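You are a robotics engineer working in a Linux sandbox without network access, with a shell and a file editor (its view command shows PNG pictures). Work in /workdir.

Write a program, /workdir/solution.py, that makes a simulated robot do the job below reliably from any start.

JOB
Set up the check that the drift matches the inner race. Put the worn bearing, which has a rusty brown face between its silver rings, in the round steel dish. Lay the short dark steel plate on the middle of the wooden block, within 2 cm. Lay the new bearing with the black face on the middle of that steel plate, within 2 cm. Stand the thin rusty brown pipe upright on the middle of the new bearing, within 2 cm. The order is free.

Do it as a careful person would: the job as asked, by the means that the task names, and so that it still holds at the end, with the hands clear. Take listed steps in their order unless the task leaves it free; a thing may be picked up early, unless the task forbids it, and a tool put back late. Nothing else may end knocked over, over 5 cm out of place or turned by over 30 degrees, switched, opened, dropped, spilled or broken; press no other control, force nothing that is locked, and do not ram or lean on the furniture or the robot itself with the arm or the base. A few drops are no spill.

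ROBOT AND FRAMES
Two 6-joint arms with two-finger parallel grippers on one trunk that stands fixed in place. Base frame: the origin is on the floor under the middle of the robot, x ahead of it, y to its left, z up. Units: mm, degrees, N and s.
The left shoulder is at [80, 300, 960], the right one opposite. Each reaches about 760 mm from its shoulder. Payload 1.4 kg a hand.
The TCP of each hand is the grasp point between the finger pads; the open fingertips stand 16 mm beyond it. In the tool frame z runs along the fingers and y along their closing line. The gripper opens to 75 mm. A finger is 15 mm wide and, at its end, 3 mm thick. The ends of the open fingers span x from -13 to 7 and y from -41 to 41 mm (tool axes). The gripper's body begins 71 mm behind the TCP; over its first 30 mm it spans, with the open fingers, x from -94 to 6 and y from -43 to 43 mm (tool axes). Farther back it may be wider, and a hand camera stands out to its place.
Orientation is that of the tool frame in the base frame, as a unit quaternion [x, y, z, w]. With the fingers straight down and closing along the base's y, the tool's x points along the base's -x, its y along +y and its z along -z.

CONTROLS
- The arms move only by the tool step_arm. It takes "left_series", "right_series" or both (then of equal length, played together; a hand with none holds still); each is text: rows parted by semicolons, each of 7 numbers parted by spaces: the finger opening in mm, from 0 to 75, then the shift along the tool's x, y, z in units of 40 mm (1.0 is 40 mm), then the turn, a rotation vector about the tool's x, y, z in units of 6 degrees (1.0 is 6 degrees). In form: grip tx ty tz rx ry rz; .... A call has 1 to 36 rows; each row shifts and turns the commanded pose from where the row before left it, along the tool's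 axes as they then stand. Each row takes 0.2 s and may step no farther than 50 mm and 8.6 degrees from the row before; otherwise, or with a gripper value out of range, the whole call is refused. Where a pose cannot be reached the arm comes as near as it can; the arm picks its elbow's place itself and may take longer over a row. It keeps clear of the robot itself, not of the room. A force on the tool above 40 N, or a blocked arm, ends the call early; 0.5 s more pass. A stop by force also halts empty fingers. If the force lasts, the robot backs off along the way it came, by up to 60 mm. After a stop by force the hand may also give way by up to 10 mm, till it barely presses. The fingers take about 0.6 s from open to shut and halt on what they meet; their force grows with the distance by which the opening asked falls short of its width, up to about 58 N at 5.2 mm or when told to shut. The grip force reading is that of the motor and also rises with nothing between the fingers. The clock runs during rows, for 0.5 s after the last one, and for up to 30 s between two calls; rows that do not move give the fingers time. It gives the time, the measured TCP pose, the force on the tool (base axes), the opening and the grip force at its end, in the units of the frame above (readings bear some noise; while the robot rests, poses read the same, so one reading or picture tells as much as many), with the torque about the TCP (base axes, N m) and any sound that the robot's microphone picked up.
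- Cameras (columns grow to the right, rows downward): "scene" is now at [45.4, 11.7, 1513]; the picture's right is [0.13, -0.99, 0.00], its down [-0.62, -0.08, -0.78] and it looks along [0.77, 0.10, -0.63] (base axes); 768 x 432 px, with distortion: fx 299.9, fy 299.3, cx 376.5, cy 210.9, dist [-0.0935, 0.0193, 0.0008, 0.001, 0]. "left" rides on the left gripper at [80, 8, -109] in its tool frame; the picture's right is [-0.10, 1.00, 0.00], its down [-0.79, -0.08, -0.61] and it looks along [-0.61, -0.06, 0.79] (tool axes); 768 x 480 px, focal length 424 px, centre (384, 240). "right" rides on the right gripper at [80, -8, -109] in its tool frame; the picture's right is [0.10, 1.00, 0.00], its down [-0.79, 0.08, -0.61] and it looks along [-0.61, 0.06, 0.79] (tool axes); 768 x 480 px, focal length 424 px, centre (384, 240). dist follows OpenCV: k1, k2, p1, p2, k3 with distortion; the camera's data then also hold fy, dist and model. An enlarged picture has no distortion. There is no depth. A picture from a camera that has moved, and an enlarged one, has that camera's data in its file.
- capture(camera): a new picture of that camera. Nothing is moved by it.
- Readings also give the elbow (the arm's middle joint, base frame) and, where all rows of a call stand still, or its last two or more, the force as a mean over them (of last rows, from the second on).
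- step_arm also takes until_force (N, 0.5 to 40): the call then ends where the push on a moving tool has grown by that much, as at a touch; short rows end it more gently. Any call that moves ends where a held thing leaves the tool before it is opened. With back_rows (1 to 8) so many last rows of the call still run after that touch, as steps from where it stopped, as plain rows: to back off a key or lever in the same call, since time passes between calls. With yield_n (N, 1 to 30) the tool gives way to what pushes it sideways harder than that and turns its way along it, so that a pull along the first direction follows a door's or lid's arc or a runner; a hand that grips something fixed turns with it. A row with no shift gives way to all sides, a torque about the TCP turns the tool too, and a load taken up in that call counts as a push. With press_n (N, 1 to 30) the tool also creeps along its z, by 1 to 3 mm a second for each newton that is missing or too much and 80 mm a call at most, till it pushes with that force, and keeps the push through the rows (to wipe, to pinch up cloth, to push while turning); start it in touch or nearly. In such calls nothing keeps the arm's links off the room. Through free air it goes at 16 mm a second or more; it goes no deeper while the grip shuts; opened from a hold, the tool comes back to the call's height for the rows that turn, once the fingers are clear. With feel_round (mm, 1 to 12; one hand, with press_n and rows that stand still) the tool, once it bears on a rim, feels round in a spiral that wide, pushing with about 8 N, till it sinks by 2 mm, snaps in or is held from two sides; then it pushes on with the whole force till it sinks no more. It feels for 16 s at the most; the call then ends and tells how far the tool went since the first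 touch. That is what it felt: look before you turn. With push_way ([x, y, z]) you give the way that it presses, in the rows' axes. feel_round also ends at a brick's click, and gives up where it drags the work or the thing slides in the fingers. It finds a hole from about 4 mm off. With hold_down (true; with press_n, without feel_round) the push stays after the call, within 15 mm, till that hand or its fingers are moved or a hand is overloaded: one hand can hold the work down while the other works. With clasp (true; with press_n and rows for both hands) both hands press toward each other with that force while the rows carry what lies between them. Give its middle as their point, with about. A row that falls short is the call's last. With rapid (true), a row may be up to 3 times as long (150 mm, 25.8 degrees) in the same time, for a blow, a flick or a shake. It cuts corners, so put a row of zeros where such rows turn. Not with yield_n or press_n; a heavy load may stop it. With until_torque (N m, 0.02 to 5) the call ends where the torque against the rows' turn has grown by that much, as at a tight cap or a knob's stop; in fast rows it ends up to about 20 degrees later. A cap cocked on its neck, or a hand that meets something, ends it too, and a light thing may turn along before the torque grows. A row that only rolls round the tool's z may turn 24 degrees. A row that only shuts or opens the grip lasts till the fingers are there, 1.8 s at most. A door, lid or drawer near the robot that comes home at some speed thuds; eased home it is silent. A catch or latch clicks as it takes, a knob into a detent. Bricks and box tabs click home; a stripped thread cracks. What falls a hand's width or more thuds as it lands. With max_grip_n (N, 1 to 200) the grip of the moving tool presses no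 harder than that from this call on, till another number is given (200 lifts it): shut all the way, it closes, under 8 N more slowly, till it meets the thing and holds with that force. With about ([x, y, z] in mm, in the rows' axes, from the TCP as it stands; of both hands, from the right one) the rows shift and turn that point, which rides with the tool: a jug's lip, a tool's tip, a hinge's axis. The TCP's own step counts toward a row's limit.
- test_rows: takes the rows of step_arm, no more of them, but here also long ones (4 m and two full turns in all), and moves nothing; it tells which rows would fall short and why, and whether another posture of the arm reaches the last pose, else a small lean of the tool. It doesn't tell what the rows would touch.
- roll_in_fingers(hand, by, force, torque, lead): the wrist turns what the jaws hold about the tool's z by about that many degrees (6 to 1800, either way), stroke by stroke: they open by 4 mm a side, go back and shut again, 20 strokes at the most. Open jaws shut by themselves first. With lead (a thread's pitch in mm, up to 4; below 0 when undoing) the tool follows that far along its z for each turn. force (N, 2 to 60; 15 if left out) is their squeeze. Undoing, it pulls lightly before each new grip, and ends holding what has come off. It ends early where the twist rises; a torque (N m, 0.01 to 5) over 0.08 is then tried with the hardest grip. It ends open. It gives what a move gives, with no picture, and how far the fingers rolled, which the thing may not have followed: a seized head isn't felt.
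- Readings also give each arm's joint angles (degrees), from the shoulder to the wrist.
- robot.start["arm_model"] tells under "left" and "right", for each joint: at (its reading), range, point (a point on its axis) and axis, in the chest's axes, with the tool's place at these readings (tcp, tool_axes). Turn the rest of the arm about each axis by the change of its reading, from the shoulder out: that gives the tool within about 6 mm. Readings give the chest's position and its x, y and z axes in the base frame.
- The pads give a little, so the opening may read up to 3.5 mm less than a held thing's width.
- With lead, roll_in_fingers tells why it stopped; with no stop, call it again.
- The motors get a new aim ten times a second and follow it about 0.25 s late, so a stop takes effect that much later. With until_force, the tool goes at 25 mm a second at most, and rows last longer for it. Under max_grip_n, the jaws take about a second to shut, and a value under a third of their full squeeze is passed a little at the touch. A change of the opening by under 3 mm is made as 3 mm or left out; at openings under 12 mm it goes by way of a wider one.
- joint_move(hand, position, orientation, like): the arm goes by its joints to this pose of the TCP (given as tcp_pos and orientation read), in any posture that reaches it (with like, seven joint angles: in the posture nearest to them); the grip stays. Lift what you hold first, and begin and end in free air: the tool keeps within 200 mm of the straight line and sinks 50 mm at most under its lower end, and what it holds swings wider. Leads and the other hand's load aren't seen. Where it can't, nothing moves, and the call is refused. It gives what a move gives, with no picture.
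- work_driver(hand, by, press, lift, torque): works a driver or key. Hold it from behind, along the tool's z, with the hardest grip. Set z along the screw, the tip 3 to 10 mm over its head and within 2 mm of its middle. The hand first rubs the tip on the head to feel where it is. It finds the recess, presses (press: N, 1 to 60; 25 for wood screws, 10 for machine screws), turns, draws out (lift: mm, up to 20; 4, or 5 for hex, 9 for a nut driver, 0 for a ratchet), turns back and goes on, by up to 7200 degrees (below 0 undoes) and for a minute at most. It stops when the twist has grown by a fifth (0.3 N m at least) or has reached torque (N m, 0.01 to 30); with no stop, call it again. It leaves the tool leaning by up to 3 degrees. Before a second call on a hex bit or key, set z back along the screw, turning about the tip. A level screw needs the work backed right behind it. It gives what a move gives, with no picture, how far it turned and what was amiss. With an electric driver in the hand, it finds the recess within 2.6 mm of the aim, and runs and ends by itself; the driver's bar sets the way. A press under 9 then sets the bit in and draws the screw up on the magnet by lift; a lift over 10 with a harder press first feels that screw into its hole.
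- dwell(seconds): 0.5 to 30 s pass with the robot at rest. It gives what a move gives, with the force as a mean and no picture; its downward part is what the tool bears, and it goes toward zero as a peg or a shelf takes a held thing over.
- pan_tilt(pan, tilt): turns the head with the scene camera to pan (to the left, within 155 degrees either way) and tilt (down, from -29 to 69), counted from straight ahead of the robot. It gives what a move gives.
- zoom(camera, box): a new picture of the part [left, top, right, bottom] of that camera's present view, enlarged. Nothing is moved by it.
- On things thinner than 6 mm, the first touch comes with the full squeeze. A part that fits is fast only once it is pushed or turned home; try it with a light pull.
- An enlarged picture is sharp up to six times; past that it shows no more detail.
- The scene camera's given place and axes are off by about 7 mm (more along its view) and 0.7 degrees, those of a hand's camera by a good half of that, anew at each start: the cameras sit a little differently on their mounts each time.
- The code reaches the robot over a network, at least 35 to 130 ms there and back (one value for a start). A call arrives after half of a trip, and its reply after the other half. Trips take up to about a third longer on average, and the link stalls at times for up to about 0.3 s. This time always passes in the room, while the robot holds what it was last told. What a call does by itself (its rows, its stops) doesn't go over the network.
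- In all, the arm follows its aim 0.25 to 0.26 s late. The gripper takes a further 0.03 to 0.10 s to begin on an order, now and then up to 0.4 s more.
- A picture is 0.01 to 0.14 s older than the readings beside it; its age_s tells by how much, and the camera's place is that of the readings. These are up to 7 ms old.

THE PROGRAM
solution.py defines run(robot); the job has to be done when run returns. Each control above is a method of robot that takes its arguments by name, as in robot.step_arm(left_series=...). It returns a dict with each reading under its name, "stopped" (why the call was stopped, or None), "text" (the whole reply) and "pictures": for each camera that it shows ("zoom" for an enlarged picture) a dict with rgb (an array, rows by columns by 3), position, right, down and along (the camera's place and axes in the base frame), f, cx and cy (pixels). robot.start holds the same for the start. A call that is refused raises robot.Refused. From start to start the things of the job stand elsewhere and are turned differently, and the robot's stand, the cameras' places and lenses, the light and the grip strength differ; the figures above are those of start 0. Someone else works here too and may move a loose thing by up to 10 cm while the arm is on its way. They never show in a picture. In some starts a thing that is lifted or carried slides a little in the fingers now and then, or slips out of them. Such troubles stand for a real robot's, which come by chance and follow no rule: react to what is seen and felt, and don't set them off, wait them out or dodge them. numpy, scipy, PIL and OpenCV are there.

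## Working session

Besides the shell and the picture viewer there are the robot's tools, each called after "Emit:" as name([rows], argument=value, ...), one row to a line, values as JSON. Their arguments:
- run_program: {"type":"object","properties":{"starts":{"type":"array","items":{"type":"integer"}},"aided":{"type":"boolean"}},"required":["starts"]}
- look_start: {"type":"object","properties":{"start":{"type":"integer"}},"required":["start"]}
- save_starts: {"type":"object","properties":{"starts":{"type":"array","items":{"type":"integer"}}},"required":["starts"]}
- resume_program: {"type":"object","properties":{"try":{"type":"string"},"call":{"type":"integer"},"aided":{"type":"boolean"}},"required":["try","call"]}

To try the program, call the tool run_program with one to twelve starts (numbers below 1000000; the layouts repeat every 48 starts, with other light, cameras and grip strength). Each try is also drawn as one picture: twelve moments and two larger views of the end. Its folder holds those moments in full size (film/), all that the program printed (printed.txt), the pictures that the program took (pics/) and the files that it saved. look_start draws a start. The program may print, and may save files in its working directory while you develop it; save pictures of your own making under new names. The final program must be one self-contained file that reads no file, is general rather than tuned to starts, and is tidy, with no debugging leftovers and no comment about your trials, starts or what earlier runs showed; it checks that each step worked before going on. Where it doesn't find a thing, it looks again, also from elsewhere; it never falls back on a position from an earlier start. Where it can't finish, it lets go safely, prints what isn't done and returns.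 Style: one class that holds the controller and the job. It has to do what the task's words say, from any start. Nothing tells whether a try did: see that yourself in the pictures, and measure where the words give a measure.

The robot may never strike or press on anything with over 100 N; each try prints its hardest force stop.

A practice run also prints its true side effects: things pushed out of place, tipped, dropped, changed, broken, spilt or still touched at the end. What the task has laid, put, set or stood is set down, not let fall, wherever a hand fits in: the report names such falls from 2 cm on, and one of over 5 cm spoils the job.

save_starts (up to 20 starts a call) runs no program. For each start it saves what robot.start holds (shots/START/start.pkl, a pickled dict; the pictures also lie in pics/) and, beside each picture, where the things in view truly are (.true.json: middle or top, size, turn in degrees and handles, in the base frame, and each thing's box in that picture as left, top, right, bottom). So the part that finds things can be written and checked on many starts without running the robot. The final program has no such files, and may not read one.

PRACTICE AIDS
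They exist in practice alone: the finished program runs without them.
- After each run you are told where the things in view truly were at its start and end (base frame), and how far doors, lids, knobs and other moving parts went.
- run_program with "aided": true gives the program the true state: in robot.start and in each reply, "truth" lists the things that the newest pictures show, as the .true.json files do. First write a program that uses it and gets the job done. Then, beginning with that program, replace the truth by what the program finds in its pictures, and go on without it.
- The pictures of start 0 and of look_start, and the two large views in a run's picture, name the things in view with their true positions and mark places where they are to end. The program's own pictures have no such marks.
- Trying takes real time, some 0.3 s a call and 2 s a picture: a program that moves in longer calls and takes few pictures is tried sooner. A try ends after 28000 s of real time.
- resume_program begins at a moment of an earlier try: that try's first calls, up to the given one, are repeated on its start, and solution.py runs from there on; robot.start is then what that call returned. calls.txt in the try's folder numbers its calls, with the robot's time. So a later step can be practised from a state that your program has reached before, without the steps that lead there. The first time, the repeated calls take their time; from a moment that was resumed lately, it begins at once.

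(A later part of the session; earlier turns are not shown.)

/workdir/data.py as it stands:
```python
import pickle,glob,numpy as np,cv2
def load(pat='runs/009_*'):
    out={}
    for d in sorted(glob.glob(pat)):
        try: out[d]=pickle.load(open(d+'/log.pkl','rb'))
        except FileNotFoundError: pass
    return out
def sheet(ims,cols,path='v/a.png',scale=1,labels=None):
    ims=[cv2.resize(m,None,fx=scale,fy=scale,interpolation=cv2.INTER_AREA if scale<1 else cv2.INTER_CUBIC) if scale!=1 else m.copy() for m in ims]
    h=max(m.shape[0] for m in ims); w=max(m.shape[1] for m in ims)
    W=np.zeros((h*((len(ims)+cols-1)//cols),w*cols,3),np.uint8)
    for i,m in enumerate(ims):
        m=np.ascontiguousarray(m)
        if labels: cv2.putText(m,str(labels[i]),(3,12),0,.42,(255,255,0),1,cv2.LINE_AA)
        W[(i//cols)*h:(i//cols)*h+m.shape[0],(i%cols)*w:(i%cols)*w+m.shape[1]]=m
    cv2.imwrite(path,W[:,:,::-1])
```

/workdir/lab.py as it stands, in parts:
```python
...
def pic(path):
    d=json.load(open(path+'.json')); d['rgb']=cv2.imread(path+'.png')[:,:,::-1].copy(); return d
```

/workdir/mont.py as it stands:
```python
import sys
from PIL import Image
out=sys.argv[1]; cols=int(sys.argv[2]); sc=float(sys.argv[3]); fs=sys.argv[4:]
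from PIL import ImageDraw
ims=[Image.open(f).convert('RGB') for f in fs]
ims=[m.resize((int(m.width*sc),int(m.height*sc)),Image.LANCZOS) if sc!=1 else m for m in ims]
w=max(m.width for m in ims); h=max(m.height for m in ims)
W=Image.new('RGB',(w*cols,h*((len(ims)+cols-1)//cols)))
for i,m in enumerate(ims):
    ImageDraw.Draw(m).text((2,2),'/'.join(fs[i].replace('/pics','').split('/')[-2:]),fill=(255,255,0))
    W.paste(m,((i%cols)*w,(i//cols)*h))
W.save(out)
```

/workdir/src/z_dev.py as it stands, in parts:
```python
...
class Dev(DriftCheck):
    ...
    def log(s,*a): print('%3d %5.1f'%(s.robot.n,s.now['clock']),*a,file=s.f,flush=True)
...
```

```bash
cd /workdir; cut -c1-190 runs/016_start0/log.txt | grep -v "located\|closing"
```

```text
  9  10.6 survey edge 479.0 block 0.67 [626 -88 879] dish 0.47 [608 264 881] plate 0.66 [517  16 866] new 0.69 [598  28 866] worn 0.62 [661  25 866] pipe 0.51 [ 529 -234  872]
 15  41.2 MOVE plate right 4 onto block [625.7 -88.1 904. ]
 30  66.7   hold plate 0.64 step [-0.9  0.3 -1.1  0.4  0.4  0.1] at [ 3.4  0.3 12.2] gap 37.4 TRUE [512.  16. 898.] y-90 t2.0
 32  71.2   hold plate 0.68 step [-0.7  0.3  1.1 -0.3 -0.6 -0.2] at [ 2.7  0.6 13.3] gap 37.4 TRUE [ 562. -101.  957.] y-149 t2.0
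 36  76.2   hold plate 0.67 step [ 0.3 -0.6 -0.5  0.7 -0.1  0.3] at [ 3.   0.  12.8] gap 37.4 TRUE [625. -86. 924.] y-151 t2.0
 40  80.8   hover err [ 0.9 -0.3  8.7] [ 0.3 -0.2  0.1] F [14.1, 5.4, -1.9] q [20 51 50 38 85 -8]
 41  82.7   touch asked 18 gone 5.2 above 3.5 thing [625.  -87.3 907.5] z [ 0. -0.] Fz -4.5
 42  83.9   released thing [633.  -84.1 920.1] z [-2.3 -0.8 57.2] F [-0.9, 0.2, -2.1]
 47  92.6 survey edge 479.0 block 0.67 [626 -88 879] dish 0.51 [608 264 881] plate 0.75 [625 -90 904] new 0.72 [598  28 866] worn 0.65 [661  25 866] pipe 0.52 [ 528 -234  872]
 47  92.6 MOVE new right 4 onto plate [625.1 -89.9 916. ]
 59 119.3   hold new 0.61 step [-2.5  0.5  2.1  0.   0.   0. ] at [ 0.8  0.5 14.9] gap 38.5 TRUE [595.  30. 899.] y-179 t3.0
 61 122.3   hold new 0.64 step [-0.1  0.4  0.3 -0.   0.  -0. ] at [ 0.7  0.9 15.2] gap 38.5 TRUE [ 563. -104.  981.] y-169 t3.0
 65 127.3   hold new 0.67 step [ 1.1 -0.3 -1.8  0.  -0.   0. ] at [ 1.8  0.6 13.4] gap 38.5 TRUE [621. -89. 939.] y-170 t2.0
 66 129.3   hover err [-0.3 -1.3 12.9] [ 0.6 -1.4 -0.1] F [6.6, 2.0, 2.1] q [22 45 59 31 94  2]
 67 131.5   touch asked 22 gone 12.1 above 0.8 thing [627.7 -89.1 916.9] z [-0.4 -0.1] Fz 1.2
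 68 133.6   released thing [628.9 -90.9 918.6] z [-0.6 -0.2 57.3] F [0.2, 1.1, 0.5]
 74 143.9 survey edge 479.0 block 0.67 [626 -88 879] dish 0.50 [608 264 881] plate 0.72 [625 -90 904] new 0.67 [628 -90 916] worn 0.66 [661  25 866] pipe 0.51 [ 529 -234  872]
 74 143.9 MOVE worn left 5 onto dish [608.  263.9 880. ]
 87 171.7   hold worn 0.64 step [-2.4 -0.7 -0.1  0.   0.  -0. ] at [ 2.1 -0.7 13.5] gap 38.5 TRUE [658.  27. 900.] y-128 t2.0
 89 175.9   hold worn 0.56 step [-0.3 -0.3  0.6  0.  -0.   0. ] at [ 1.7 -1.  14.1] gap 38.5 TRUE [549. 264. 943.] y-108 t2.0
 93 181.5   hover err [ 2.9 -0.  14.6] [-0.1 -1.8 -0.4] F [-1.4, 0.4, 0.2] q [ 3 34 89 11 90  1]
 94 183.7   touch asked 24 gone 14.6 above 0.0 thing [611.6 264.1 880.1] z [-0.6 -0. ] Fz 1.4
 95 185.0   released thing [612.3 264.  879.6] z [-0.7 -0.2 57.3] F [-4.8, 0.4, 1.5]
101 193.1 survey edge 479.0 block 0.67 [626 -88 879] dish 0.53 [608 264 881] plate 0.73 [625 -90 904] new 0.66 [628 -90 916] worn 0.58 [605 268 880] pipe 0.51 [ 528 -234  872]
101 193.1 MOVE pipe right 17 onto None [ 529. -250.  872.]
115 218.1   hold pipe 0.57 step [ 1.5  0.3 -2.   0.1  1.   0.2] at [0.5 0.3 6.5] gap 23.6 TRUE [ 528. -226.  906.] y-61 t94.0
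119 225.5   hold pipe 0.50 step [-0.4 -0.   0.7  0.2 -0.4 -0.1] at [0.1 0.3 7.2] gap 23.6 TRUE [ 532. -242.  895.] y12 t95.0
120 227.0   hover err [ 1.1 -0.7 11.2] [ 0.5 -1.6  0.1] F [-7.0, -0.4, -3.7] q [  8  44  63  65  78 -72]
121 229.1   touch asked 20 gone 4.1 above 7.1 thing [ 530.8 -251.4  879.1] z [ -9.9 -56.4] Fz 2.0
122 231.1   touch asked 16 gone 6.7 above 0.4 thing [ 531.7 -251.5  872.4] z [-10.1 -56.4] Fz 6.5
123 233.3   released thing [ 531.7 -249.9  873.6] z [ -9.9 -56.4  -0.3] F [-1.2, 0.4, 0.8]
129 243.9 survey edge 479.0 block 0.67 [626 -88 879] dish 0.52 [608 264 881] plate 0.72 [625 -90 904] new 0.67 [628 -90 916] worn 0.58 [606 268 880] pipe 0.43 [ 527 -250  872]
129 243.9 MOVE pipe right 4 onto new [628.3 -89.9 989.5]
147 273.7   hold pipe 0.62 step [-0.5  0.4 -1.6 -0.2  2.2  0.6] at [-1.2  0.4  9.3] gap 23.6 TRUE [ 535. -251.  902.] y-33 t88.0
150 284.9   hold pipe 0.64 step [ 0.1  0.3  2.6  0.2 -0.  -0.4] at [-1.1  0.7 11.9] gap 23.6 TRUE [ 622.  -95. 1023.] y55 t8.0
153 287.6   pipe [46.1 37.3 36.6] step [-7.9 -5.  -0.   3.6 -3.9 -0. ] 0.029 off [-3.5  0.  29.4] tilt [-6.6 -3.9] q [ 12  30  93 -20  58  -9] TRUE [ 626.  -93. 1000.] y56 t7.0
156 290.2   pipe [38.2 37.5 37.9] step [ 0.9 -1.   0.   0.3 -0.6  0. ] 0.027 off [ 2.6  0.9 19. ] tilt [-3.3 -1.5] q [ 13  34  86 -11  59 -11] TRUE [635. -89. 990.] y55 t2.0
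158 292.4   hover err [ 0.1 -0.1 17.8] [ 0.4 -2.2  0. ] F [-5.7, -2.5, -2.0] q [ 13  34  83  -7  59 -12]
159 294.9   touch asked 27 gone 1.4 above 16.4 thing [ 635.5  -86.4 1006.5] z [-3.4 -0.9] Fz 2.1
160 297.3   touch asked 25 gone 12.7 above 3.7 thing [640.4 -83.5 993.8] z [-3.3 -1.2] Fz 3.1
161 297.3   pipe [42.6 42.6 42.3] step [ 8.8 -0.9 -0.  -0.4  0.8  0. ] 0.032 off [24.   6.5  0.1] tilt [-2.6 -0.8] q [ 13  38  81 -11  58 -12] TRUE [649. -82. 978.] y56 t2.0
165 302.9   hold pipe 0.64 step [ 0.3 -0.1 -0.9  0.1  1.6 -0.3] at [-0.8  0.6 11. ] gap 23.6 TRUE [ 635.  -86. 1011.] y56 t2.0
167 304.7   pipe [42.5 42.5 42.4] step [-9.7  3.3  0.   1.8  1.1  0. ] 0.007 off [-9.8  5.1 20.7] tilt [ 0.1 -1.4] q [ 13  32  86  -9  59 -11] TRUE [628. -85. 995.] y56 t2.0
169 307.5   hover err [-1.6  0.9 16. ] [ 0.2 -1.6  0.1] F [-7.5, -0.9, -1.6] q [ 13  34  85 -10  59 -13]
170 309.9   touch asked 25 gone 14.7 above 1.3 thing [631.5 -88.2 990.9] z [-0.9 -0. ] Fz -0.8
171 309.9   pipe [45.2 45.3 45.3] step [ 4.8  0.4 -0.   0.2 -0.7  0. ] 0.003 off [9.9 2.5 0. ] tilt [-1.6 -0.2] q [ 13  36  84 -11  59 -13] TRUE [640. -86. 978.] y56 t1.0
174 313.5   hold pipe 0.63 step [ 0.1 -0.1  0.9  0.2 -1.4  0.5] at [-0.7  0.6 11.9] gap 23.6 TRUE [ 638.  -87. 1014.] y56 t4.0
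179 318.2   pipe [46.6 46.6 46.7] step [-1.4 -1.7  0.  -1.4  0.4 -0. ] -0.004 off [-1.1 -3.3 23.4] tilt [-1.7  0.8] q [ 13  32  84  -6  59 -14] TRUE [ 630.  -90. 1001.] y56 t1.0
181 321.0   hover err [ 0.5 -0.2 13.7] [-0.  -1.3 -0.1] F [-9.5, -1.8, -2.8] q [ 13  34  84  -8  59 -13]
182 323.3   touch asked 23 gone 14.7 above -1.0 thing [631.4 -87.4 988.5] z [-0.2  0.1] Fz -2.6
183 323.3   pipe [42.3 42.5 42.6] step [ 5.8 -2.1 -0.  -0.3 -2.3  0. ] 0.014 off [11.8 -0.1  0.1] tilt [-2.5  0.4] q [ 13  36  84  -8  59 -13] TRUE [637. -87. 978.] y56 t1.0
186 326.9   hold pipe 0.64 step [ 0.1  0.  -0.1  0.1 -0.3 -0. ] at [-0.6  0.6 11.8] gap 23.6 TRUE [ 632.  -88. 1013.] y56 t3.0
190 330.9   pipe [44.1 44.1 44. ] step [-7.   1.5  0.   0.1  2.5 -0. ] -0.002 off [-9.9  0.8 21.6] tilt [ 0.4 -0.7] q [ 13  32  85  -6  59 -12] TRUE [625. -88. 998.] y56 t2.0
192 333.5   hover err [-0.7 -0.9 13. ] [ 0.3 -0.7 -0.2] F [-9.4, -1.6, -3.3] q [ 13  34  84  -8  59 -12]
193 335.7   touch asked 22 gone 12.7 above 0.3 thing [631.2 -88.3 989.8] z [-0.3  0.1] Fz -2.1
194 335.7   pipe [40.2 40.6 40.6] step [ 4.9 -0.5 -0.  -0.1 -1.4 -0. ] 0.009 off [9.8 1.  0. ] tilt [-1.7  0.1] q [ 13  36  84  -8  59 -13] TRUE [638. -86. 978.] y56 t1.0
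197 339.4   hold pipe 0.62 step [-1.4  0.1  0.8 -0.2  0.4 -0.1] at [-2.   0.7 12.6] gap 23.6 TRUE [ 635.  -87. 1016.] y56 t4.0
197 339.4 PRINT the pipe wouldn't stand true
201 346.4 survey edge 479.0 block 0.68 [626 -88 879] dish 0.51 [608 264 881] plate 0.65 [626 -89 904] new 0.70 [610 -94 916] worn 0.58 [606 268 880] pipe 0.43 MISSING
201 346.4 still holding pipe
203 355.7   hold pipe 0.65 step [-0.3 -0.1 -1.7  0.1 -0.5 -0. ] at [-2.3  0.5 11. ] gap 23.6 TRUE [ 614. -102. 1000.] y54 t0.0
205 357.2   pipe [46.5 46.6 46.6] step [-7.3  1.2 -0.  -0.   2.6 -0. ] 0.013 off [-10.1   0.7  32.4] tilt [-0.6 -0.2] q [ 13  27  91  -9  59 -13] TRUE [ 609.  -92. 1006.] y56 t1.0
208 360.4   pipe [43.2 41.8 41.8] step [-4.4  4.  -0.  -0.1  0.4  0. ] 0.023 off [-4.2  4.5 19.2] tilt [-1.3 -0.3] q [ 13  30  91 -12  58 -13] TRUE [617. -89. 990.] y56 t2.0
212 364.8   hover err [ 1.3  0.1 17.4] [ 0.6 -2.2  0. ] F [-2.1, 0.1, 1.3] q [ 12  31  90 -14  58 -13]
213 367.3   touch asked 26 gone 0.1 above 17.4 thing [ 618.8  -91.3 1007.5] z [-3.5 -1.3] Fz 1.3
214 369.9   touch asked 26 gone 12.8 above 4.6 thing [621.8 -90.7 994.6] z [-3.  -1.6] Fz 4.0
215 371.5   touch asked 14 gone 1.0 above 3.6 thing [623.1 -89.3 993.7] z [-3.4 -1.7] Fz 5.8
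216 371.5   pipe [50.4 50.4 50.5] step [ 9.7 -2.2  0.   0.2 -0.5 -0. ] 0.003 off [27.4  4.4  0.2] tilt [-4. -2.] q [ 12  34  89 -18  57 -12] TRUE [637. -90. 979.] y57 t5.0
220 377.4   hold pipe 0.63 step [ 1.3  0.1  0.8  0.1 -0.1  0.1] at [-1.   0.6 11.8] gap 23.6 TRUE [625. -98. 999.] y55 t3.0
223 379.9   pipe [49.9 49.8 49.9] step [-2.3 -2.5  0.  -0.5  0.3 -0. ] 0.006 off [-2.2 -2.4 19. ] tilt [-1.7  0.1] q [ 13  28  92 -12  59 -13] TRUE [612. -94. 996.] y56 t2.0
225 382.2   hover err [-2.1 -0.4 17.2] [ 0.4 -1.3  0. ] F [-5.1, -2.2, -2.5] q [ 13  28  92 -12  59 -12]
226 384.6   touch asked 26 gone 4.9 above 12.3 thing [ 614.4  -91.  1002.2] z [-2.1 -0.7] Fz 0.6
227 386.7   touch asked 21 gone 12.4 above -0.1 thing [620.5 -88.7 989.7] z [-1.8 -0.7] Fz -0.2
228 386.7   pipe [44.2 44.2 44. ] step [ 6.8 -1.6 -0.  -0.6 -1.7 -0. ] 0.026 off [21.2  3.6  0.1] tilt [-3.5 -0.1] q [ 13  32  90 -15  59 -12] TRUE [627. -88. 978.] y56 t2.0
231 390.7   hold pipe 0.63 step [ 0.4  0.  -0.8  0.2  1.2 -0.2] at [-0.6  0.7 11. ] gap 23.6 TRUE [ 618.  -90. 1008.] y56 t3.0
234 393.0   pipe [48.4 48.5 48.5] step [-6.9  4.2  0.   1.3  1.2  0. ] 0.007 off [-9.   4.9 18.1] tilt [-0.2 -1.7] q [ 13  28  93 -13  58 -10] TRUE [607. -89. 995.] y56 t2.0
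237 396.2   hover err [-1.  -0.5 15.1] [ 0.3 -1.9  0.1] F [-10.2, -0.1, -3.5] q [ 13  29  92 -13  58 -13]
238 398.4   touch asked 24 gone 15.5 above -0.4 thing [614.3 -92.7 989.2] z [-0.7 -0.1] Fz -1.9
239 398.4   pipe [47. 47. 47.] step [ 5.1 -0.8  0.  -0.4 -1.7 -0. ] 0.025 off [12.1 -0.1  0.1] tilt [-2.4  0.3] q [ 13  31  91 -14  58 -12] TRUE [620. -91. 978.] y56 t1.0
242 402.0   hold pipe 0.63 step [-0.9 -0.   0.3 -0.   0.3 -0. ] at [-1.5  0.6 11.3] gap 23.6 TRUE [ 618.  -93. 1013.] y56 t4.0
245 404.9   pipe [51.  50.8 50.9] step [-5.2 -0.3 -0.   0.9  1.8 -0. ] 0.010 off [-6.5  1.2 22.7] tilt [-0.3 -1.6] q [ 13  28  93 -12  58 -11] TRUE [610. -93. 999.] y56 t2.0
247 407.5   hover err [-2.4 -1.  13.3] [ 0.4 -1.1 -0. ] F [-4.6, -0.7, -1.7] q [ 13  29  93 -13  58 -12]
248 409.7   touch asked 22 gone 11.6 above 1.7 thing [613.2 -94.5 991.3] z [-0.7 -0.1] Fz 0.0
249 409.7   pipe [50.1 50.2 50.2] step [ 4.7 -1.2  0.  -0.4 -1.9 -0. ] 0.017 off [10.8 -2.2  0.1] tilt [-2.6  0.3] q [ 13  31  92 -14  58 -13] TRUE [619. -93. 978.] y56 t1.0
252 413.4   hold pipe 0.62 step [ 1.   0.1  0.6  0.2 -1.6  0.2] at [-0.5  0.7 11.8] gap 23.6 TRUE [ 616.  -94. 1013.] y56 t4.0
252 413.4 PRINT the pipe wouldn't stand true
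256 420.3 survey edge 479.0 block 0.65 [626 -88 879] dish 0.52 [608 264 881] plate 0.63 [626 -90 904] new 0.66 [593 -94 916] worn 0.57 [605 268 880] pipe 0.43 MISSING
256 420.3 still holding pipe
258 429.0   hold pipe 0.64 step [ 3.  -0.2 -0.8 -0.   1.3 -0.2] at [ 2.5  0.5 11. ] gap 23.6 TRUE [ 598. -101. 1004.] y54 t1.0
260 430.7   pipe [51.8 51.8 51.8] step [ 2.7 -0.4 -0.   0.1  2.2 -0. ] 0.001 off [ 1.5 -1.9 31.8] tilt [-0.8 -0.1] q [ 14  23  95 -10  59 -13] TRUE [ 594.  -93. 1014.] y56 t1.0
264 434.1   pipe [46.4 46.5 46.4] step [-1.2  0.5  0.  -0.  -0.2 -0. ] 0.002 off [-0.1  1.2 21.9] tilt [-2.3 -0.3] q [ 14  23  98 -14  59 -13] TRUE [ 592.  -91. 1003.] y56 t3.0
267 437.3   hover err [-1.4 -1.5 11.1] [ 0.4 -1.2 -0.3] F [-3.1, -1.1, -3.5] q [ 14  24  98 -15  59 -12]
268 439.4   touch asked 20 gone 3.6 above 7.5 thing [595.7 -93.7 997.2] z [-1.8 -0.6] Fz 0.0
269 441.2   touch asked 16 gone 1.0 above 6.5 thing [600.3 -91.2 996.4] z [-2.3 -0.9] Fz 1.5
270 442.9   touch asked 16 gone 0.6 above 5.9 thing [603.6 -88.8 995.9] z [-2.9 -1.4] Fz 3.8
271 442.9   pipe [51.1 51.1 51.1] step [9.8 1.2 0.  0.6 0.2 0. ] -0.011 off [23.4  8.8  0.1] tilt [-2.8 -1.9] q [ 14  28  97 -18  58 -12] TRUE [604. -84. 990.] y58 t4.0
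275 448.3   hold pipe 0.64 step [-3.2  0.1  0.2  0.1 -0.2  0.1] at [-0.7  0.6 11.3] gap 23.6 TRUE [ 592.  -90. 1025.] y56 t5.0
277 450.2   pipe [50. 50. 50.] step [-4.7 -1.   0.  -0.9 -0.7 -0. ] 0.006 off [-1.7 -3.1 23. ] tilt [-2.9  0.2] q [ 14  21 100 -14  59 -13] TRUE [ 583.  -93. 1008.] y56 t3.0
279 452.8   hover err [-2.7 -0.  10.3] [ 0.3 -0.8 -0.1] F [-4.3, -0.9, -3.2] q [ 14  23  99 -13  59 -12]
280 454.8   touch asked 19 gone 6.6 above 3.7 thing [595.9 -92.7 993.3] z [-0.8 -0.2] Fz -0.5
281 454.8   pipe [46.4 46.4 46.5] step [-0.4 -1.1 -0.   0.4  3.3 -0. ] -0.022 off [-0.7  0.9  0.1] tilt [ 2.4 -0.5] q [ 14  25  98 -14  59 -12] TRUE [591. -90. 990.] y56 t1.0
282 456.3   released thing [596.8 -93.  992. ] z [ 1.9 -0.7 57.3] F [-4.0, -1.2, -0.9]
289 468.7 survey edge 479.0 block 0.65 [626 -88 879] dish 0.53 [608 264 881] plate 0.64 [627 -90 904] new 0.49 [594 -94 916] worn 0.59 [605 268 880] pipe 0.60 [601 -93 990]
289 468.7 MOVE new right 21 onto plate [626.5 -89.6 916. ]
302 496.5   hold new 0.66 step [-0.1  0.2  0.1  0.  -0.  -0. ] at [ 1.7  0.2 14.1] gap 38.9 TRUE [586. -91. 949.] y-176 t3.0
302 496.5 PRINT the right hand has no way to go on with the new
307 503.4 survey edge 479.0 block 0.67 [626 -88 879] dish 0.51 [608 264 881] plate 0.73 [626 -89 904] new 0.49 MISSING worn 0.59 [605 268 880] pipe 0.25 MISSING
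307 503.4 still holding new
309 511.2   hold new 0.67 step [-0.7 -0.1  1.1  0.  -0.   0. ] at [ 0.9  0.1 15.2] gap 38.9 TRUE [ 569. -110.  953.] y-166 t2.0
313 516.2   hold new 0.72 step [ 0.8  0.  -1.2  0.   0.  -0. ] at [ 1.7  0.1 14. ] gap 38.9 TRUE [619. -82. 938.] y-166 t3.0
314 517.7   hover err [ 0.3 -0.2 12.7] [ 0.6 -1.5 -0.1] F [-5.7, -2.0, -1.7] q [23 50 49 39 95  2]
315 519.9   touch asked 22 gone 13.6 above -0.9 thing [625.4 -87.6 915.1] z [-0.2 -0.3] Fz 1.6
316 521.6   released thing [625.4 -87.9 915.6] z [-0.3 -0.3 57.3] F [1.8, 1.3, 0.7]
322 531.7 survey edge 479.0 block 0.66 [625 -88 879] dish 0.51 [608 264 881] plate 0.72 [626 -89 904] new 0.68 [624 -87 916] worn 0.57 [606 268 880] pipe 0.40 [725 128 872]
322 531.7 PRINT not done: ['pipe']
322 531.7 end real 622
```

```bash
cd /workdir && for s in 2 5; do grep -A60 -m1 "MOVE pipe" runs/016_start$s/log.txt | cut -c1-190; echo; done
```

```text
 98 179.5 MOVE pipe right 18 onto None [ 537. -250.  872.]
100 189.4   located pipe 0.49 tw [-0.2 -0.9  3.5] sh [1.5 0.1 4.7] q [ 9 37 62 71 90  1]
104 194.3   located pipe 0.47 tw [ 0.5 -1.   3.7] sh [-1.9  0.7  5.2] q [ 9 47 55 66 91  1]
110 200.9   closing err [ 0.1 -0.2  0.4] [0.1 0.1 0.1] F [3.0, 0.5, 1.3] q [ 9 52 52 67 90  0]
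114 205.8   hold pipe 0.58 step [ 4.8 -0.  -4.4  0.1  0.7  0.1] at [ 4.7 -0.   4.9] gap 23.5 TRUE [ 525. -226.  909.] y-59 t94.0
118 213.0   hold pipe 0.57 step [ 0.3 -0.1 -0.4  0.  -0.4  0.1] at [ 5.  -0.1  4.6] gap 23.5 TRUE [ 540. -252.  895.] y-7 t91.0
119 214.4   hover err [ 3.6  1.  16.5] [ 0.7 -2.4  0.3] F [-1.4, -0.6, -0.2] q [  9  43  66  61  83 -75]
120 216.8   touch asked 26 gone 11.3 above 5.2 thing [ 539.3 -250.7  877.2] z [ -9.6 -56.5] Fz 0.8
121 218.4   touch asked 14 gone 1.4 above 3.8 thing [ 539.2 -250.7  875.8] z [ -9.7 -56.5] Fz 8.3
122 219.6   released thing [ 547.8 -251.5  877.9] z [ -9.6 -56.5  -0.2] F [-2.7, -0.2, 7.5]
128 230.5 survey edge 487.0 block 0.62 [594 -52 879] dish 0.47 [577 282 881] plate 0.68 [597 -53 904] new 0.66 [598 -55 916] worn 0.53 [579 285 880] pipe 0.64 [ 555 -255  872]
128 230.5 MOVE pipe right 5 onto new [597.5 -54.5 989.5]
130 240.2   located pipe 0.50 tw [ 0.3 -1.6  4.3] sh [ 9.2 -2.7 -8.4] q [-2 41 64 66 70 93]
133 243.4   located pipe 0.59 tw [ 0.6 -1.7  3.4] sh [  9.3   3.1 -13.2] q [-7 47 58 70 69 88]
136 247.5   closing err [-0.3 -0.3 -0.4] [ 0.2 -0.3  0.2] F [0.6, -1.0, 2.0] q [-8 50 59 70 68 87]
137 248.9 PRINT the pipe isn't in the right hand
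144 258.6 survey edge 487.0 block 0.62 [594 -52 879] dish 0.47 [577 282 881] plate 0.68 [597 -53 904] new 0.67 [598 -55 916] worn 0.51 [579 285 880] pipe 0.42 [ 552 -253  872]
144 258.6 MOVE pipe right 5 onto new [597.6 -54.5 989.5]
146 268.7   located pipe 0.48 tw [-0.7 -1.2  6.4] sh [ 1.4 -0.5  0.1] q [-2 48 47 81 70 94]
150 273.4   located pipe 0.47 tw [ 0.1 -0.9  4.6] sh [-3.7  2.5 -0.5] q [-7 50 55 71 69 86]
153 277.7   closing err [0.6 0.2 1.1] [ 0.2 -0.  -0.1] F [-0.6, -0.5, 1.6] q [-7 53 55 70 69 88]
157 282.3   hold pipe 0.60 step [-0.6 -0.1  5.6  0.1  0.4 -0.1] at [-0.3 -0.1 15.1] gap 23.8 TRUE [ 558. -257.  908.] y172 t88.0
160 293.1   hold pipe 0.62 step [ 3.2  0.1  1.8 -0.3 -3.3 -0.1] at [ 2.9  0.  16.9] gap 23.8 TRUE [ 582.  -68. 1043.] y-39 t7.0
163 295.9   pipe [47.2 47.2 47.2] step [  2.2 -11.   -0.   -1.9  -0.2   0. ] 0.015 off [  3.1 -12.4  32.9] tilt [-3.6  0.4] q [ 16  26  87   1  60 -19] TRUE [ 589.  -64. 1026.] y-39 t4.0
167 299.1   pipe [41.7 41.7 41.8] step [ 0.5 -0.2 -0.  -0.  -0.4  0. ] 0.008 off [ 2.7  0.4 21.5] tilt [-2.3 -0.5] q [ 18  27  86   0  60 -17] TRUE [ 590.  -52. 1015.] y-39 t2.0
168 300.3   hover err [-0.   0.7 16.9] [ 0.5 -2.   0.1] F [-2.1, -0.7, -1.5] q [ 18  28  86   0  60 -17]
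169 302.7   touch asked 26 gone 21.3 above -4.4 thing [599.9 -51.9 985. ] z [0.  0.1] Fz -0.1
170 303.9   touch asked 9 gone -0.3 above -4.1 thing [602.7 -50.2 985.5] z [-0.5 -0.4] Fz -1.9
171 303.9   pipe [41.4 41.4 41.4] step [-5.9  0.5  0.   0.3  1.2 -0. ] 0.010 off [-1.6  5.5  0. ] tilt [ 0.7 -0.6] q [ 18  31  86  -1  60 -16] TRUE [595. -47. 990.] y-38 t1.0
174 307.4   hold pipe 0.64 step [-0.2  0.  -0.3  0.1  0.6 -0.2] at [ 2.7  0.1 16.6] gap 23.8 TRUE [ 590.  -49. 1027.] y-38 t4.0
177 310.4   pipe [45.3 45.1 45.2] step [-0.1  2.9 -0.   0.1 -1.2 -0. ] 0.020 off [ 1.8  4.1 20.2] tilt [-2.9 -0.4] q [ 17  28  87  -2  60 -17] TRUE [ 593.  -48. 1010.] y-38 t3.0
178 311.6   hover err [-0.4 -0.3 13.6] [ 0.2 -2.3 -0.2] F [-2.0, 0.4, -0.9] q [ 17  29  87  -2  60 -17]
179 313.8   touch asked 23 gone 14.5 above -0.9 thing [599.9 -55.3 988.8] z [-1.1  0. ] Fz -0.8
180 313.8   pipe [40.  39.8 42. ] step [-2.6  0.7 -0.   0.5  2.4  0. ] 0.011 off [-1.7  0.5  0. ] tilt [ 1.3 -0.5] q [ 17  31  87  -2  60 -17] TRUE [597. -53. 990.] y-38 t2.0
181 315.3   released thing [598.3 -53.2 992.6] z [ 0.6 -0.7 57.3] F [-1.6, -0.2, 0.2]
188 327.7 survey edge 487.0 block 0.61 [594 -52 879] dish 0.49 [577 282 881] plate 0.70 [597 -53 904] new 0.53 [598 -54 916] worn 0.52 [579 285 880] pipe 0.64 [601 -55 990]
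188 327.7 PRINT not done: []
188 327.7 end real 321

121 223.4 MOVE pipe right 18 onto None [ 538. -300.  872.]
123 232.6   located pipe 0.54 tw [1.7 1.7 0.9] sh [ 2.2 -3.7 -0.6] q [ 2 30 71 66 88 -3]
127 237.0   located pipe 0.53 tw [1.6 2.2 1.1] sh [-1.1 -4.   1.2] q [ 2 42 62 60 88 -3]
131 242.0   closing err [0.3 0.5 1.1] [-0.  -0.2  0.1] F [-3.7, -0.7, 0.6] q [ 3 46 62 60 88 -3]
135 246.6   hold pipe 0.62 step [ 3.1  0.1 -2.4 -0.1  0.9  0.1] at [3.4 0.1 7.6] gap 23.5 TRUE [ 527. -275.  905.] y-60 t94.0
139 253.7   hold pipe 0.55 step [-0.1  0.   0.1  0.1  0.2 -0. ] at [3.2 0.1 7.6] gap 23.5 TRUE [ 541. -297.  894.] y0 t92.0
140 255.0   hover err [ 2.7 -0.2 17.2] [ 0.1 -2.2  0. ] F [-2.6, 0.9, -2.1] q [  2  42  65  64  78 -80]
141 257.4   touch asked 26 gone 14.0 above 3.3 thing [ 540.5 -300.2  875.3] z [ -9.9 -56.4] Fz 1.7
142 258.9   released thing [ 540.7 -299.4  876.5] z [ -9.8 -56.5  -0.2] F [0.3, 0.2, -0.1]
148 269.2 survey edge 488.0 block 0.66 [630 -42 879] dish 0.52 [627 285 881] plate 0.67 [630 -44 904] new 0.67 [632 -46 916] worn 0.57 [630 285 880] pipe 0.40 [ 533 -296  872]
148 269.2 MOVE pipe right 5 onto new [632.3 -45.8 989.5]
150 279.2   located pipe 0.60 tw [2.3 2.1 2.4] sh [-3.5 -5.4  2.5] q [-6 44 55 77 73 94]
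153 282.4   located pipe 0.48 tw [2.1 2.1 2.9] sh [ -2.9 -10.2   2.5] q [-11  43  67  64  72  88]
161 290.6   closing err [-0.1  0.2  2.3] [0.1 0.  0.1] F [1.1, -1.5, 5.4] q [-10  46  68  64  72  88]
165 295.1   hold pipe 0.62 step [-0.1  0.2 -4.8 -0.   3.7 -0.2] at [0.1 0.2 7.4] gap 23.8 TRUE [ 540. -298.  906.] y-13 t88.0
168 305.2   hold pipe 0.64 step [-0.6  0.2  1.5 -0.2 -1.3 -0. ] at [-0.5  0.4  9. ] gap 23.8 TRUE [ 633.  -43. 1029.] y75 t3.0
172 308.3   pipe [41.8 42.  41.4] step [ 9.4  6.2 -0.  -0.  -0.7  0. ] -0.010 off [12.2  7.3 33.3] tilt [-3.9 -0.8] q [ 17  36  80 -10  56 -13] TRUE [ 636.  -39. 1016.] y76 t3.0
176 311.8   pipe [33.5 33.7 33.7] step [-2.5  2.4 -0.  -0.6  1.1 -0. ] 0.007 off [-2.8  1.8 21.6] tilt [-0.8  0.2] q [ 16  34  83 -10  56 -13] TRUE [ 626.  -44. 1003.] y76 t1.0
179 314.9   hover err [-0.5 -0.8 16. ] [ 0.5 -1.6  0.1] F [0.4, 0.1, 0.5] q [ 16  35  84 -13  55 -13]
180 317.2   touch asked 25 gone 10.2 above 5.8 thing [635.9 -44.7 995.5] z [-1.6 -0.9] Fz 1.4
181 318.8   touch asked 15 gone 0.4 above 5.4 thing [639.1 -42.4 995.2] z [-2.3 -1.2] Fz 2.5
182 320.3   touch asked 14 gone 1.0 above 4.4 thing [641.5 -41.4 994.4] z [-2.8 -1.5] Fz 3.4
183 320.3   pipe [41.5 41.5 41.6] step [ 8.7 -0.5 -0.   1.1  0.9  0. ] -0.017 off [20.1  7.   0.1] tilt [-1.9 -2.6] q [ 16  38  84 -17  54 -12] TRUE [639. -41. 990.] y77 t4.0
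187 325.6   hold pipe 0.70 step [ 0.2 -0.3 -2.  -0.5  0.   0. ] at [-0.3  0.1  6.9] gap 23.8 TRUE [ 629.  -47. 1021.] y76 t4.0
190 328.0   pipe [42.2 42.1 42.2] step [-1.9 -0.3  0.  -0.5 -0.1  0. ] 0.002 off [ 0.1 -1.  22. ] tilt [-1.9 -0.2] q [ 16  32  86 -13  56 -14] TRUE [ 623.  -47. 1008.] y75 t3.0
194 331.8   hover err [-1.7  0.5 11. ] [ 0.3 -1.1  0.2] F [-4.8, -0.9, -1.3] q [ 16  34  87 -13  56 -13]
195 333.8   touch asked 20 gone 9.7 above 1.3 thing [634.1 -44.8 990.9] z [-0.6 -0.2] Fz -1.8
196 333.8   pipe [38.8 38.8 38.7] step [ 0.2  0.6 -0.  -0.3  1.7 -0. ] -0.024 off [0.6 1.5 0. ] tilt [1.1 0. ] q [ 16  35  86 -14  56 -13] TRUE [626. -44. 990.] y76 t2.0
197 335.2   released thing [635.8 -43.8 992.7] z [ 0.3 -0.2 57.3] F [-5.9, -1.3, -0.7]
204 347.7 survey edge 488.0 block 0.65 [630 -41 879] dish 0.52 [627 285 881] plate 0.69 [630 -44 904] new 0.55 [632 -45 916] worn 0.55 [630 285 880] pipe 0.65 [640 -44 990]
204 347.7 PRINT not done: []
204 347.7 end real 339
```

```bash
cd /workdir && R=runs/016_start2; python3 mont.py v/a.png 3 0.66 $R/d100_loc*.jpg $R/d104_loc*.jpg $R/d114_hold*.jpg $R/d130_loc*.jpg $R/d133_loc*.jpg $R/d160_hold*.jpg $R/d146_loc*.jpg $R/d150_loc*.jpg $R/d157_hold*.jpg
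```

```text
(no output)
```

View /workdir/v/a.png

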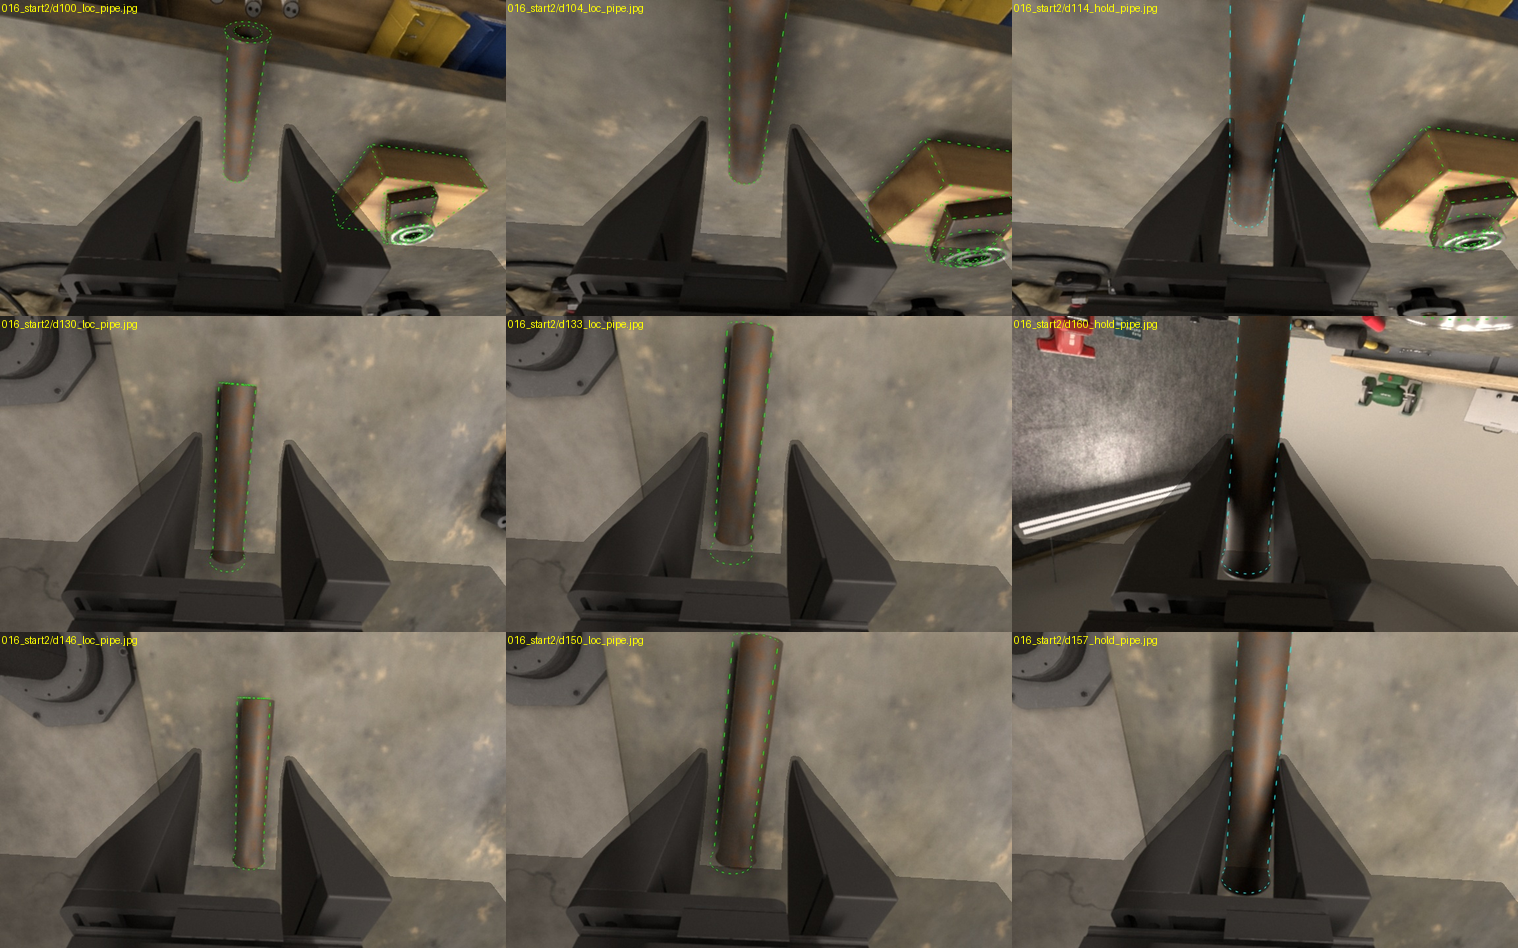

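```bash
cd /workdir && ls runs/016_start2/pics | tail -32 | grep png | tr '\n' ' '; grep -n "capture\|zoom" runs/016_start2/calls.txt | tail -28 | cut -c1-80
```

```text
172_zoom.png 173_zoom.png 174_zoom.png 177_right.png 181_right.png 188_right.png 192_right.png 195_zoom.png 199_zoom.png 203_zoom.png 207_right.png 210_zoom.png 213_zoom.png 220_zoom.png 221_zoom.png 222_zoom.png 96:96 179.5 s zoom
97:97 179.6 s zoom
98:98 184.2 s zoom
100:100 189.5 s capture
104:104 194.4 s capture
114:114 205.9 s capture
118:118 213.1 s capture
126:126 230.5 s zoom
127:127 230.6 s zoom
128:128 235.0 s zoom
130:130 240.2 s capture
133:133 243.5 s capture
142:142 258.6 s zoom
143:143 258.7 s zoom
144:144 263.4 s zoom
146:146 268.8 s capture
150:150 273.5 s capture
157:157 282.3 s capture
160:160 293.1 s capture
163:163 295.9 s zoom
167:167 299.1 s zoom
171:171 303.9 s zoom
174:174 307.5 s capture
177:177 310.5 s zoom
180:180 313.9 s zoom
186:186 327.7 s zoom
187:187 327.8 s zoom
188:188 332.2 s zoom
```

```bash
cd /workdir && python3 - <<'EOF'
from lab import *
ims=[]
for f,box in (('016_start2/pics/157_right',(280,0,480,400)),('016_start2/pics/181_right',(280,0,480,400)),('016_start2/pics/121_right',(280,0,480,400))):
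    import os
    if not os.path.exists('runs/'+f+'.png'): print('no',f); continue
print(sorted(os.listdir('runs/016_start2/pics'))[-90::2])
EOF
```

```text
no 016_start2/pics/157_right
no 016_start2/pics/121_right
['040_left.json', '050_zoom.json', '051_zoom.json', '052_zoom.json', '055_right.json', '058_right.json', '068_right.json', '071_right.json', '076_right.json', '087_zoom.json', '088_zoom.json', '089_zoom.json', '092_right.json', '095_right.json', '104_right.json', '107_right.json', '111_right.json', '120_zoom.json', '121_zoom.json', '122_zoom.json', '125_right.json', '129_right.json', '140_right.json', '145_right.json', '154_zoom.json', '155_zoom.json', '156_zoom.json', '159_right.json', '162_right.json', '172_zoom.json', '173_zoom.json', '174_zoom.json', '177_right.json', '181_right.json', '188_right.json', '192_right.json', '195_zoom.json', '199_zoom.json', '203_zoom.json', '207_right.json', '210_zoom.json', '213_zoom.json', '220_zoom.json', '221_zoom.json', '222_zoom.json']
```

```bash
cd /workdir && python3 - <<'EOF'
from lab import *
ims=[];ch=[]
for f in ('129_right','162_right','181_right','188_right'):
    im=pic('runs/016_start2/pics/'+f)['rgb'][:400,270:470]
    ims.append(im)
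    t=np.log(cv2.GaussianBlur(im.astype('f'),(0,0),1.0)+5); c=t[...,0]-(t[...,1]+t[...,2])/2; c-=np.median(c)
    ch.append(np.dstack([np.clip(110+c*500,0,255)]*3).astype('u1'))
sheet(ims+ch,8,'v/a.png',1.0)
im=cv2.imread('v/a.png'); cv2.imwrite('v/a.png',np.vstack([cv2.resize(im[:,:800],None,fx=1.9,fy=1.3),cv2.resize(im[:,800:],None,fx=1.9,fy=1.3)]))
EOF
```

```text
(no output)
```

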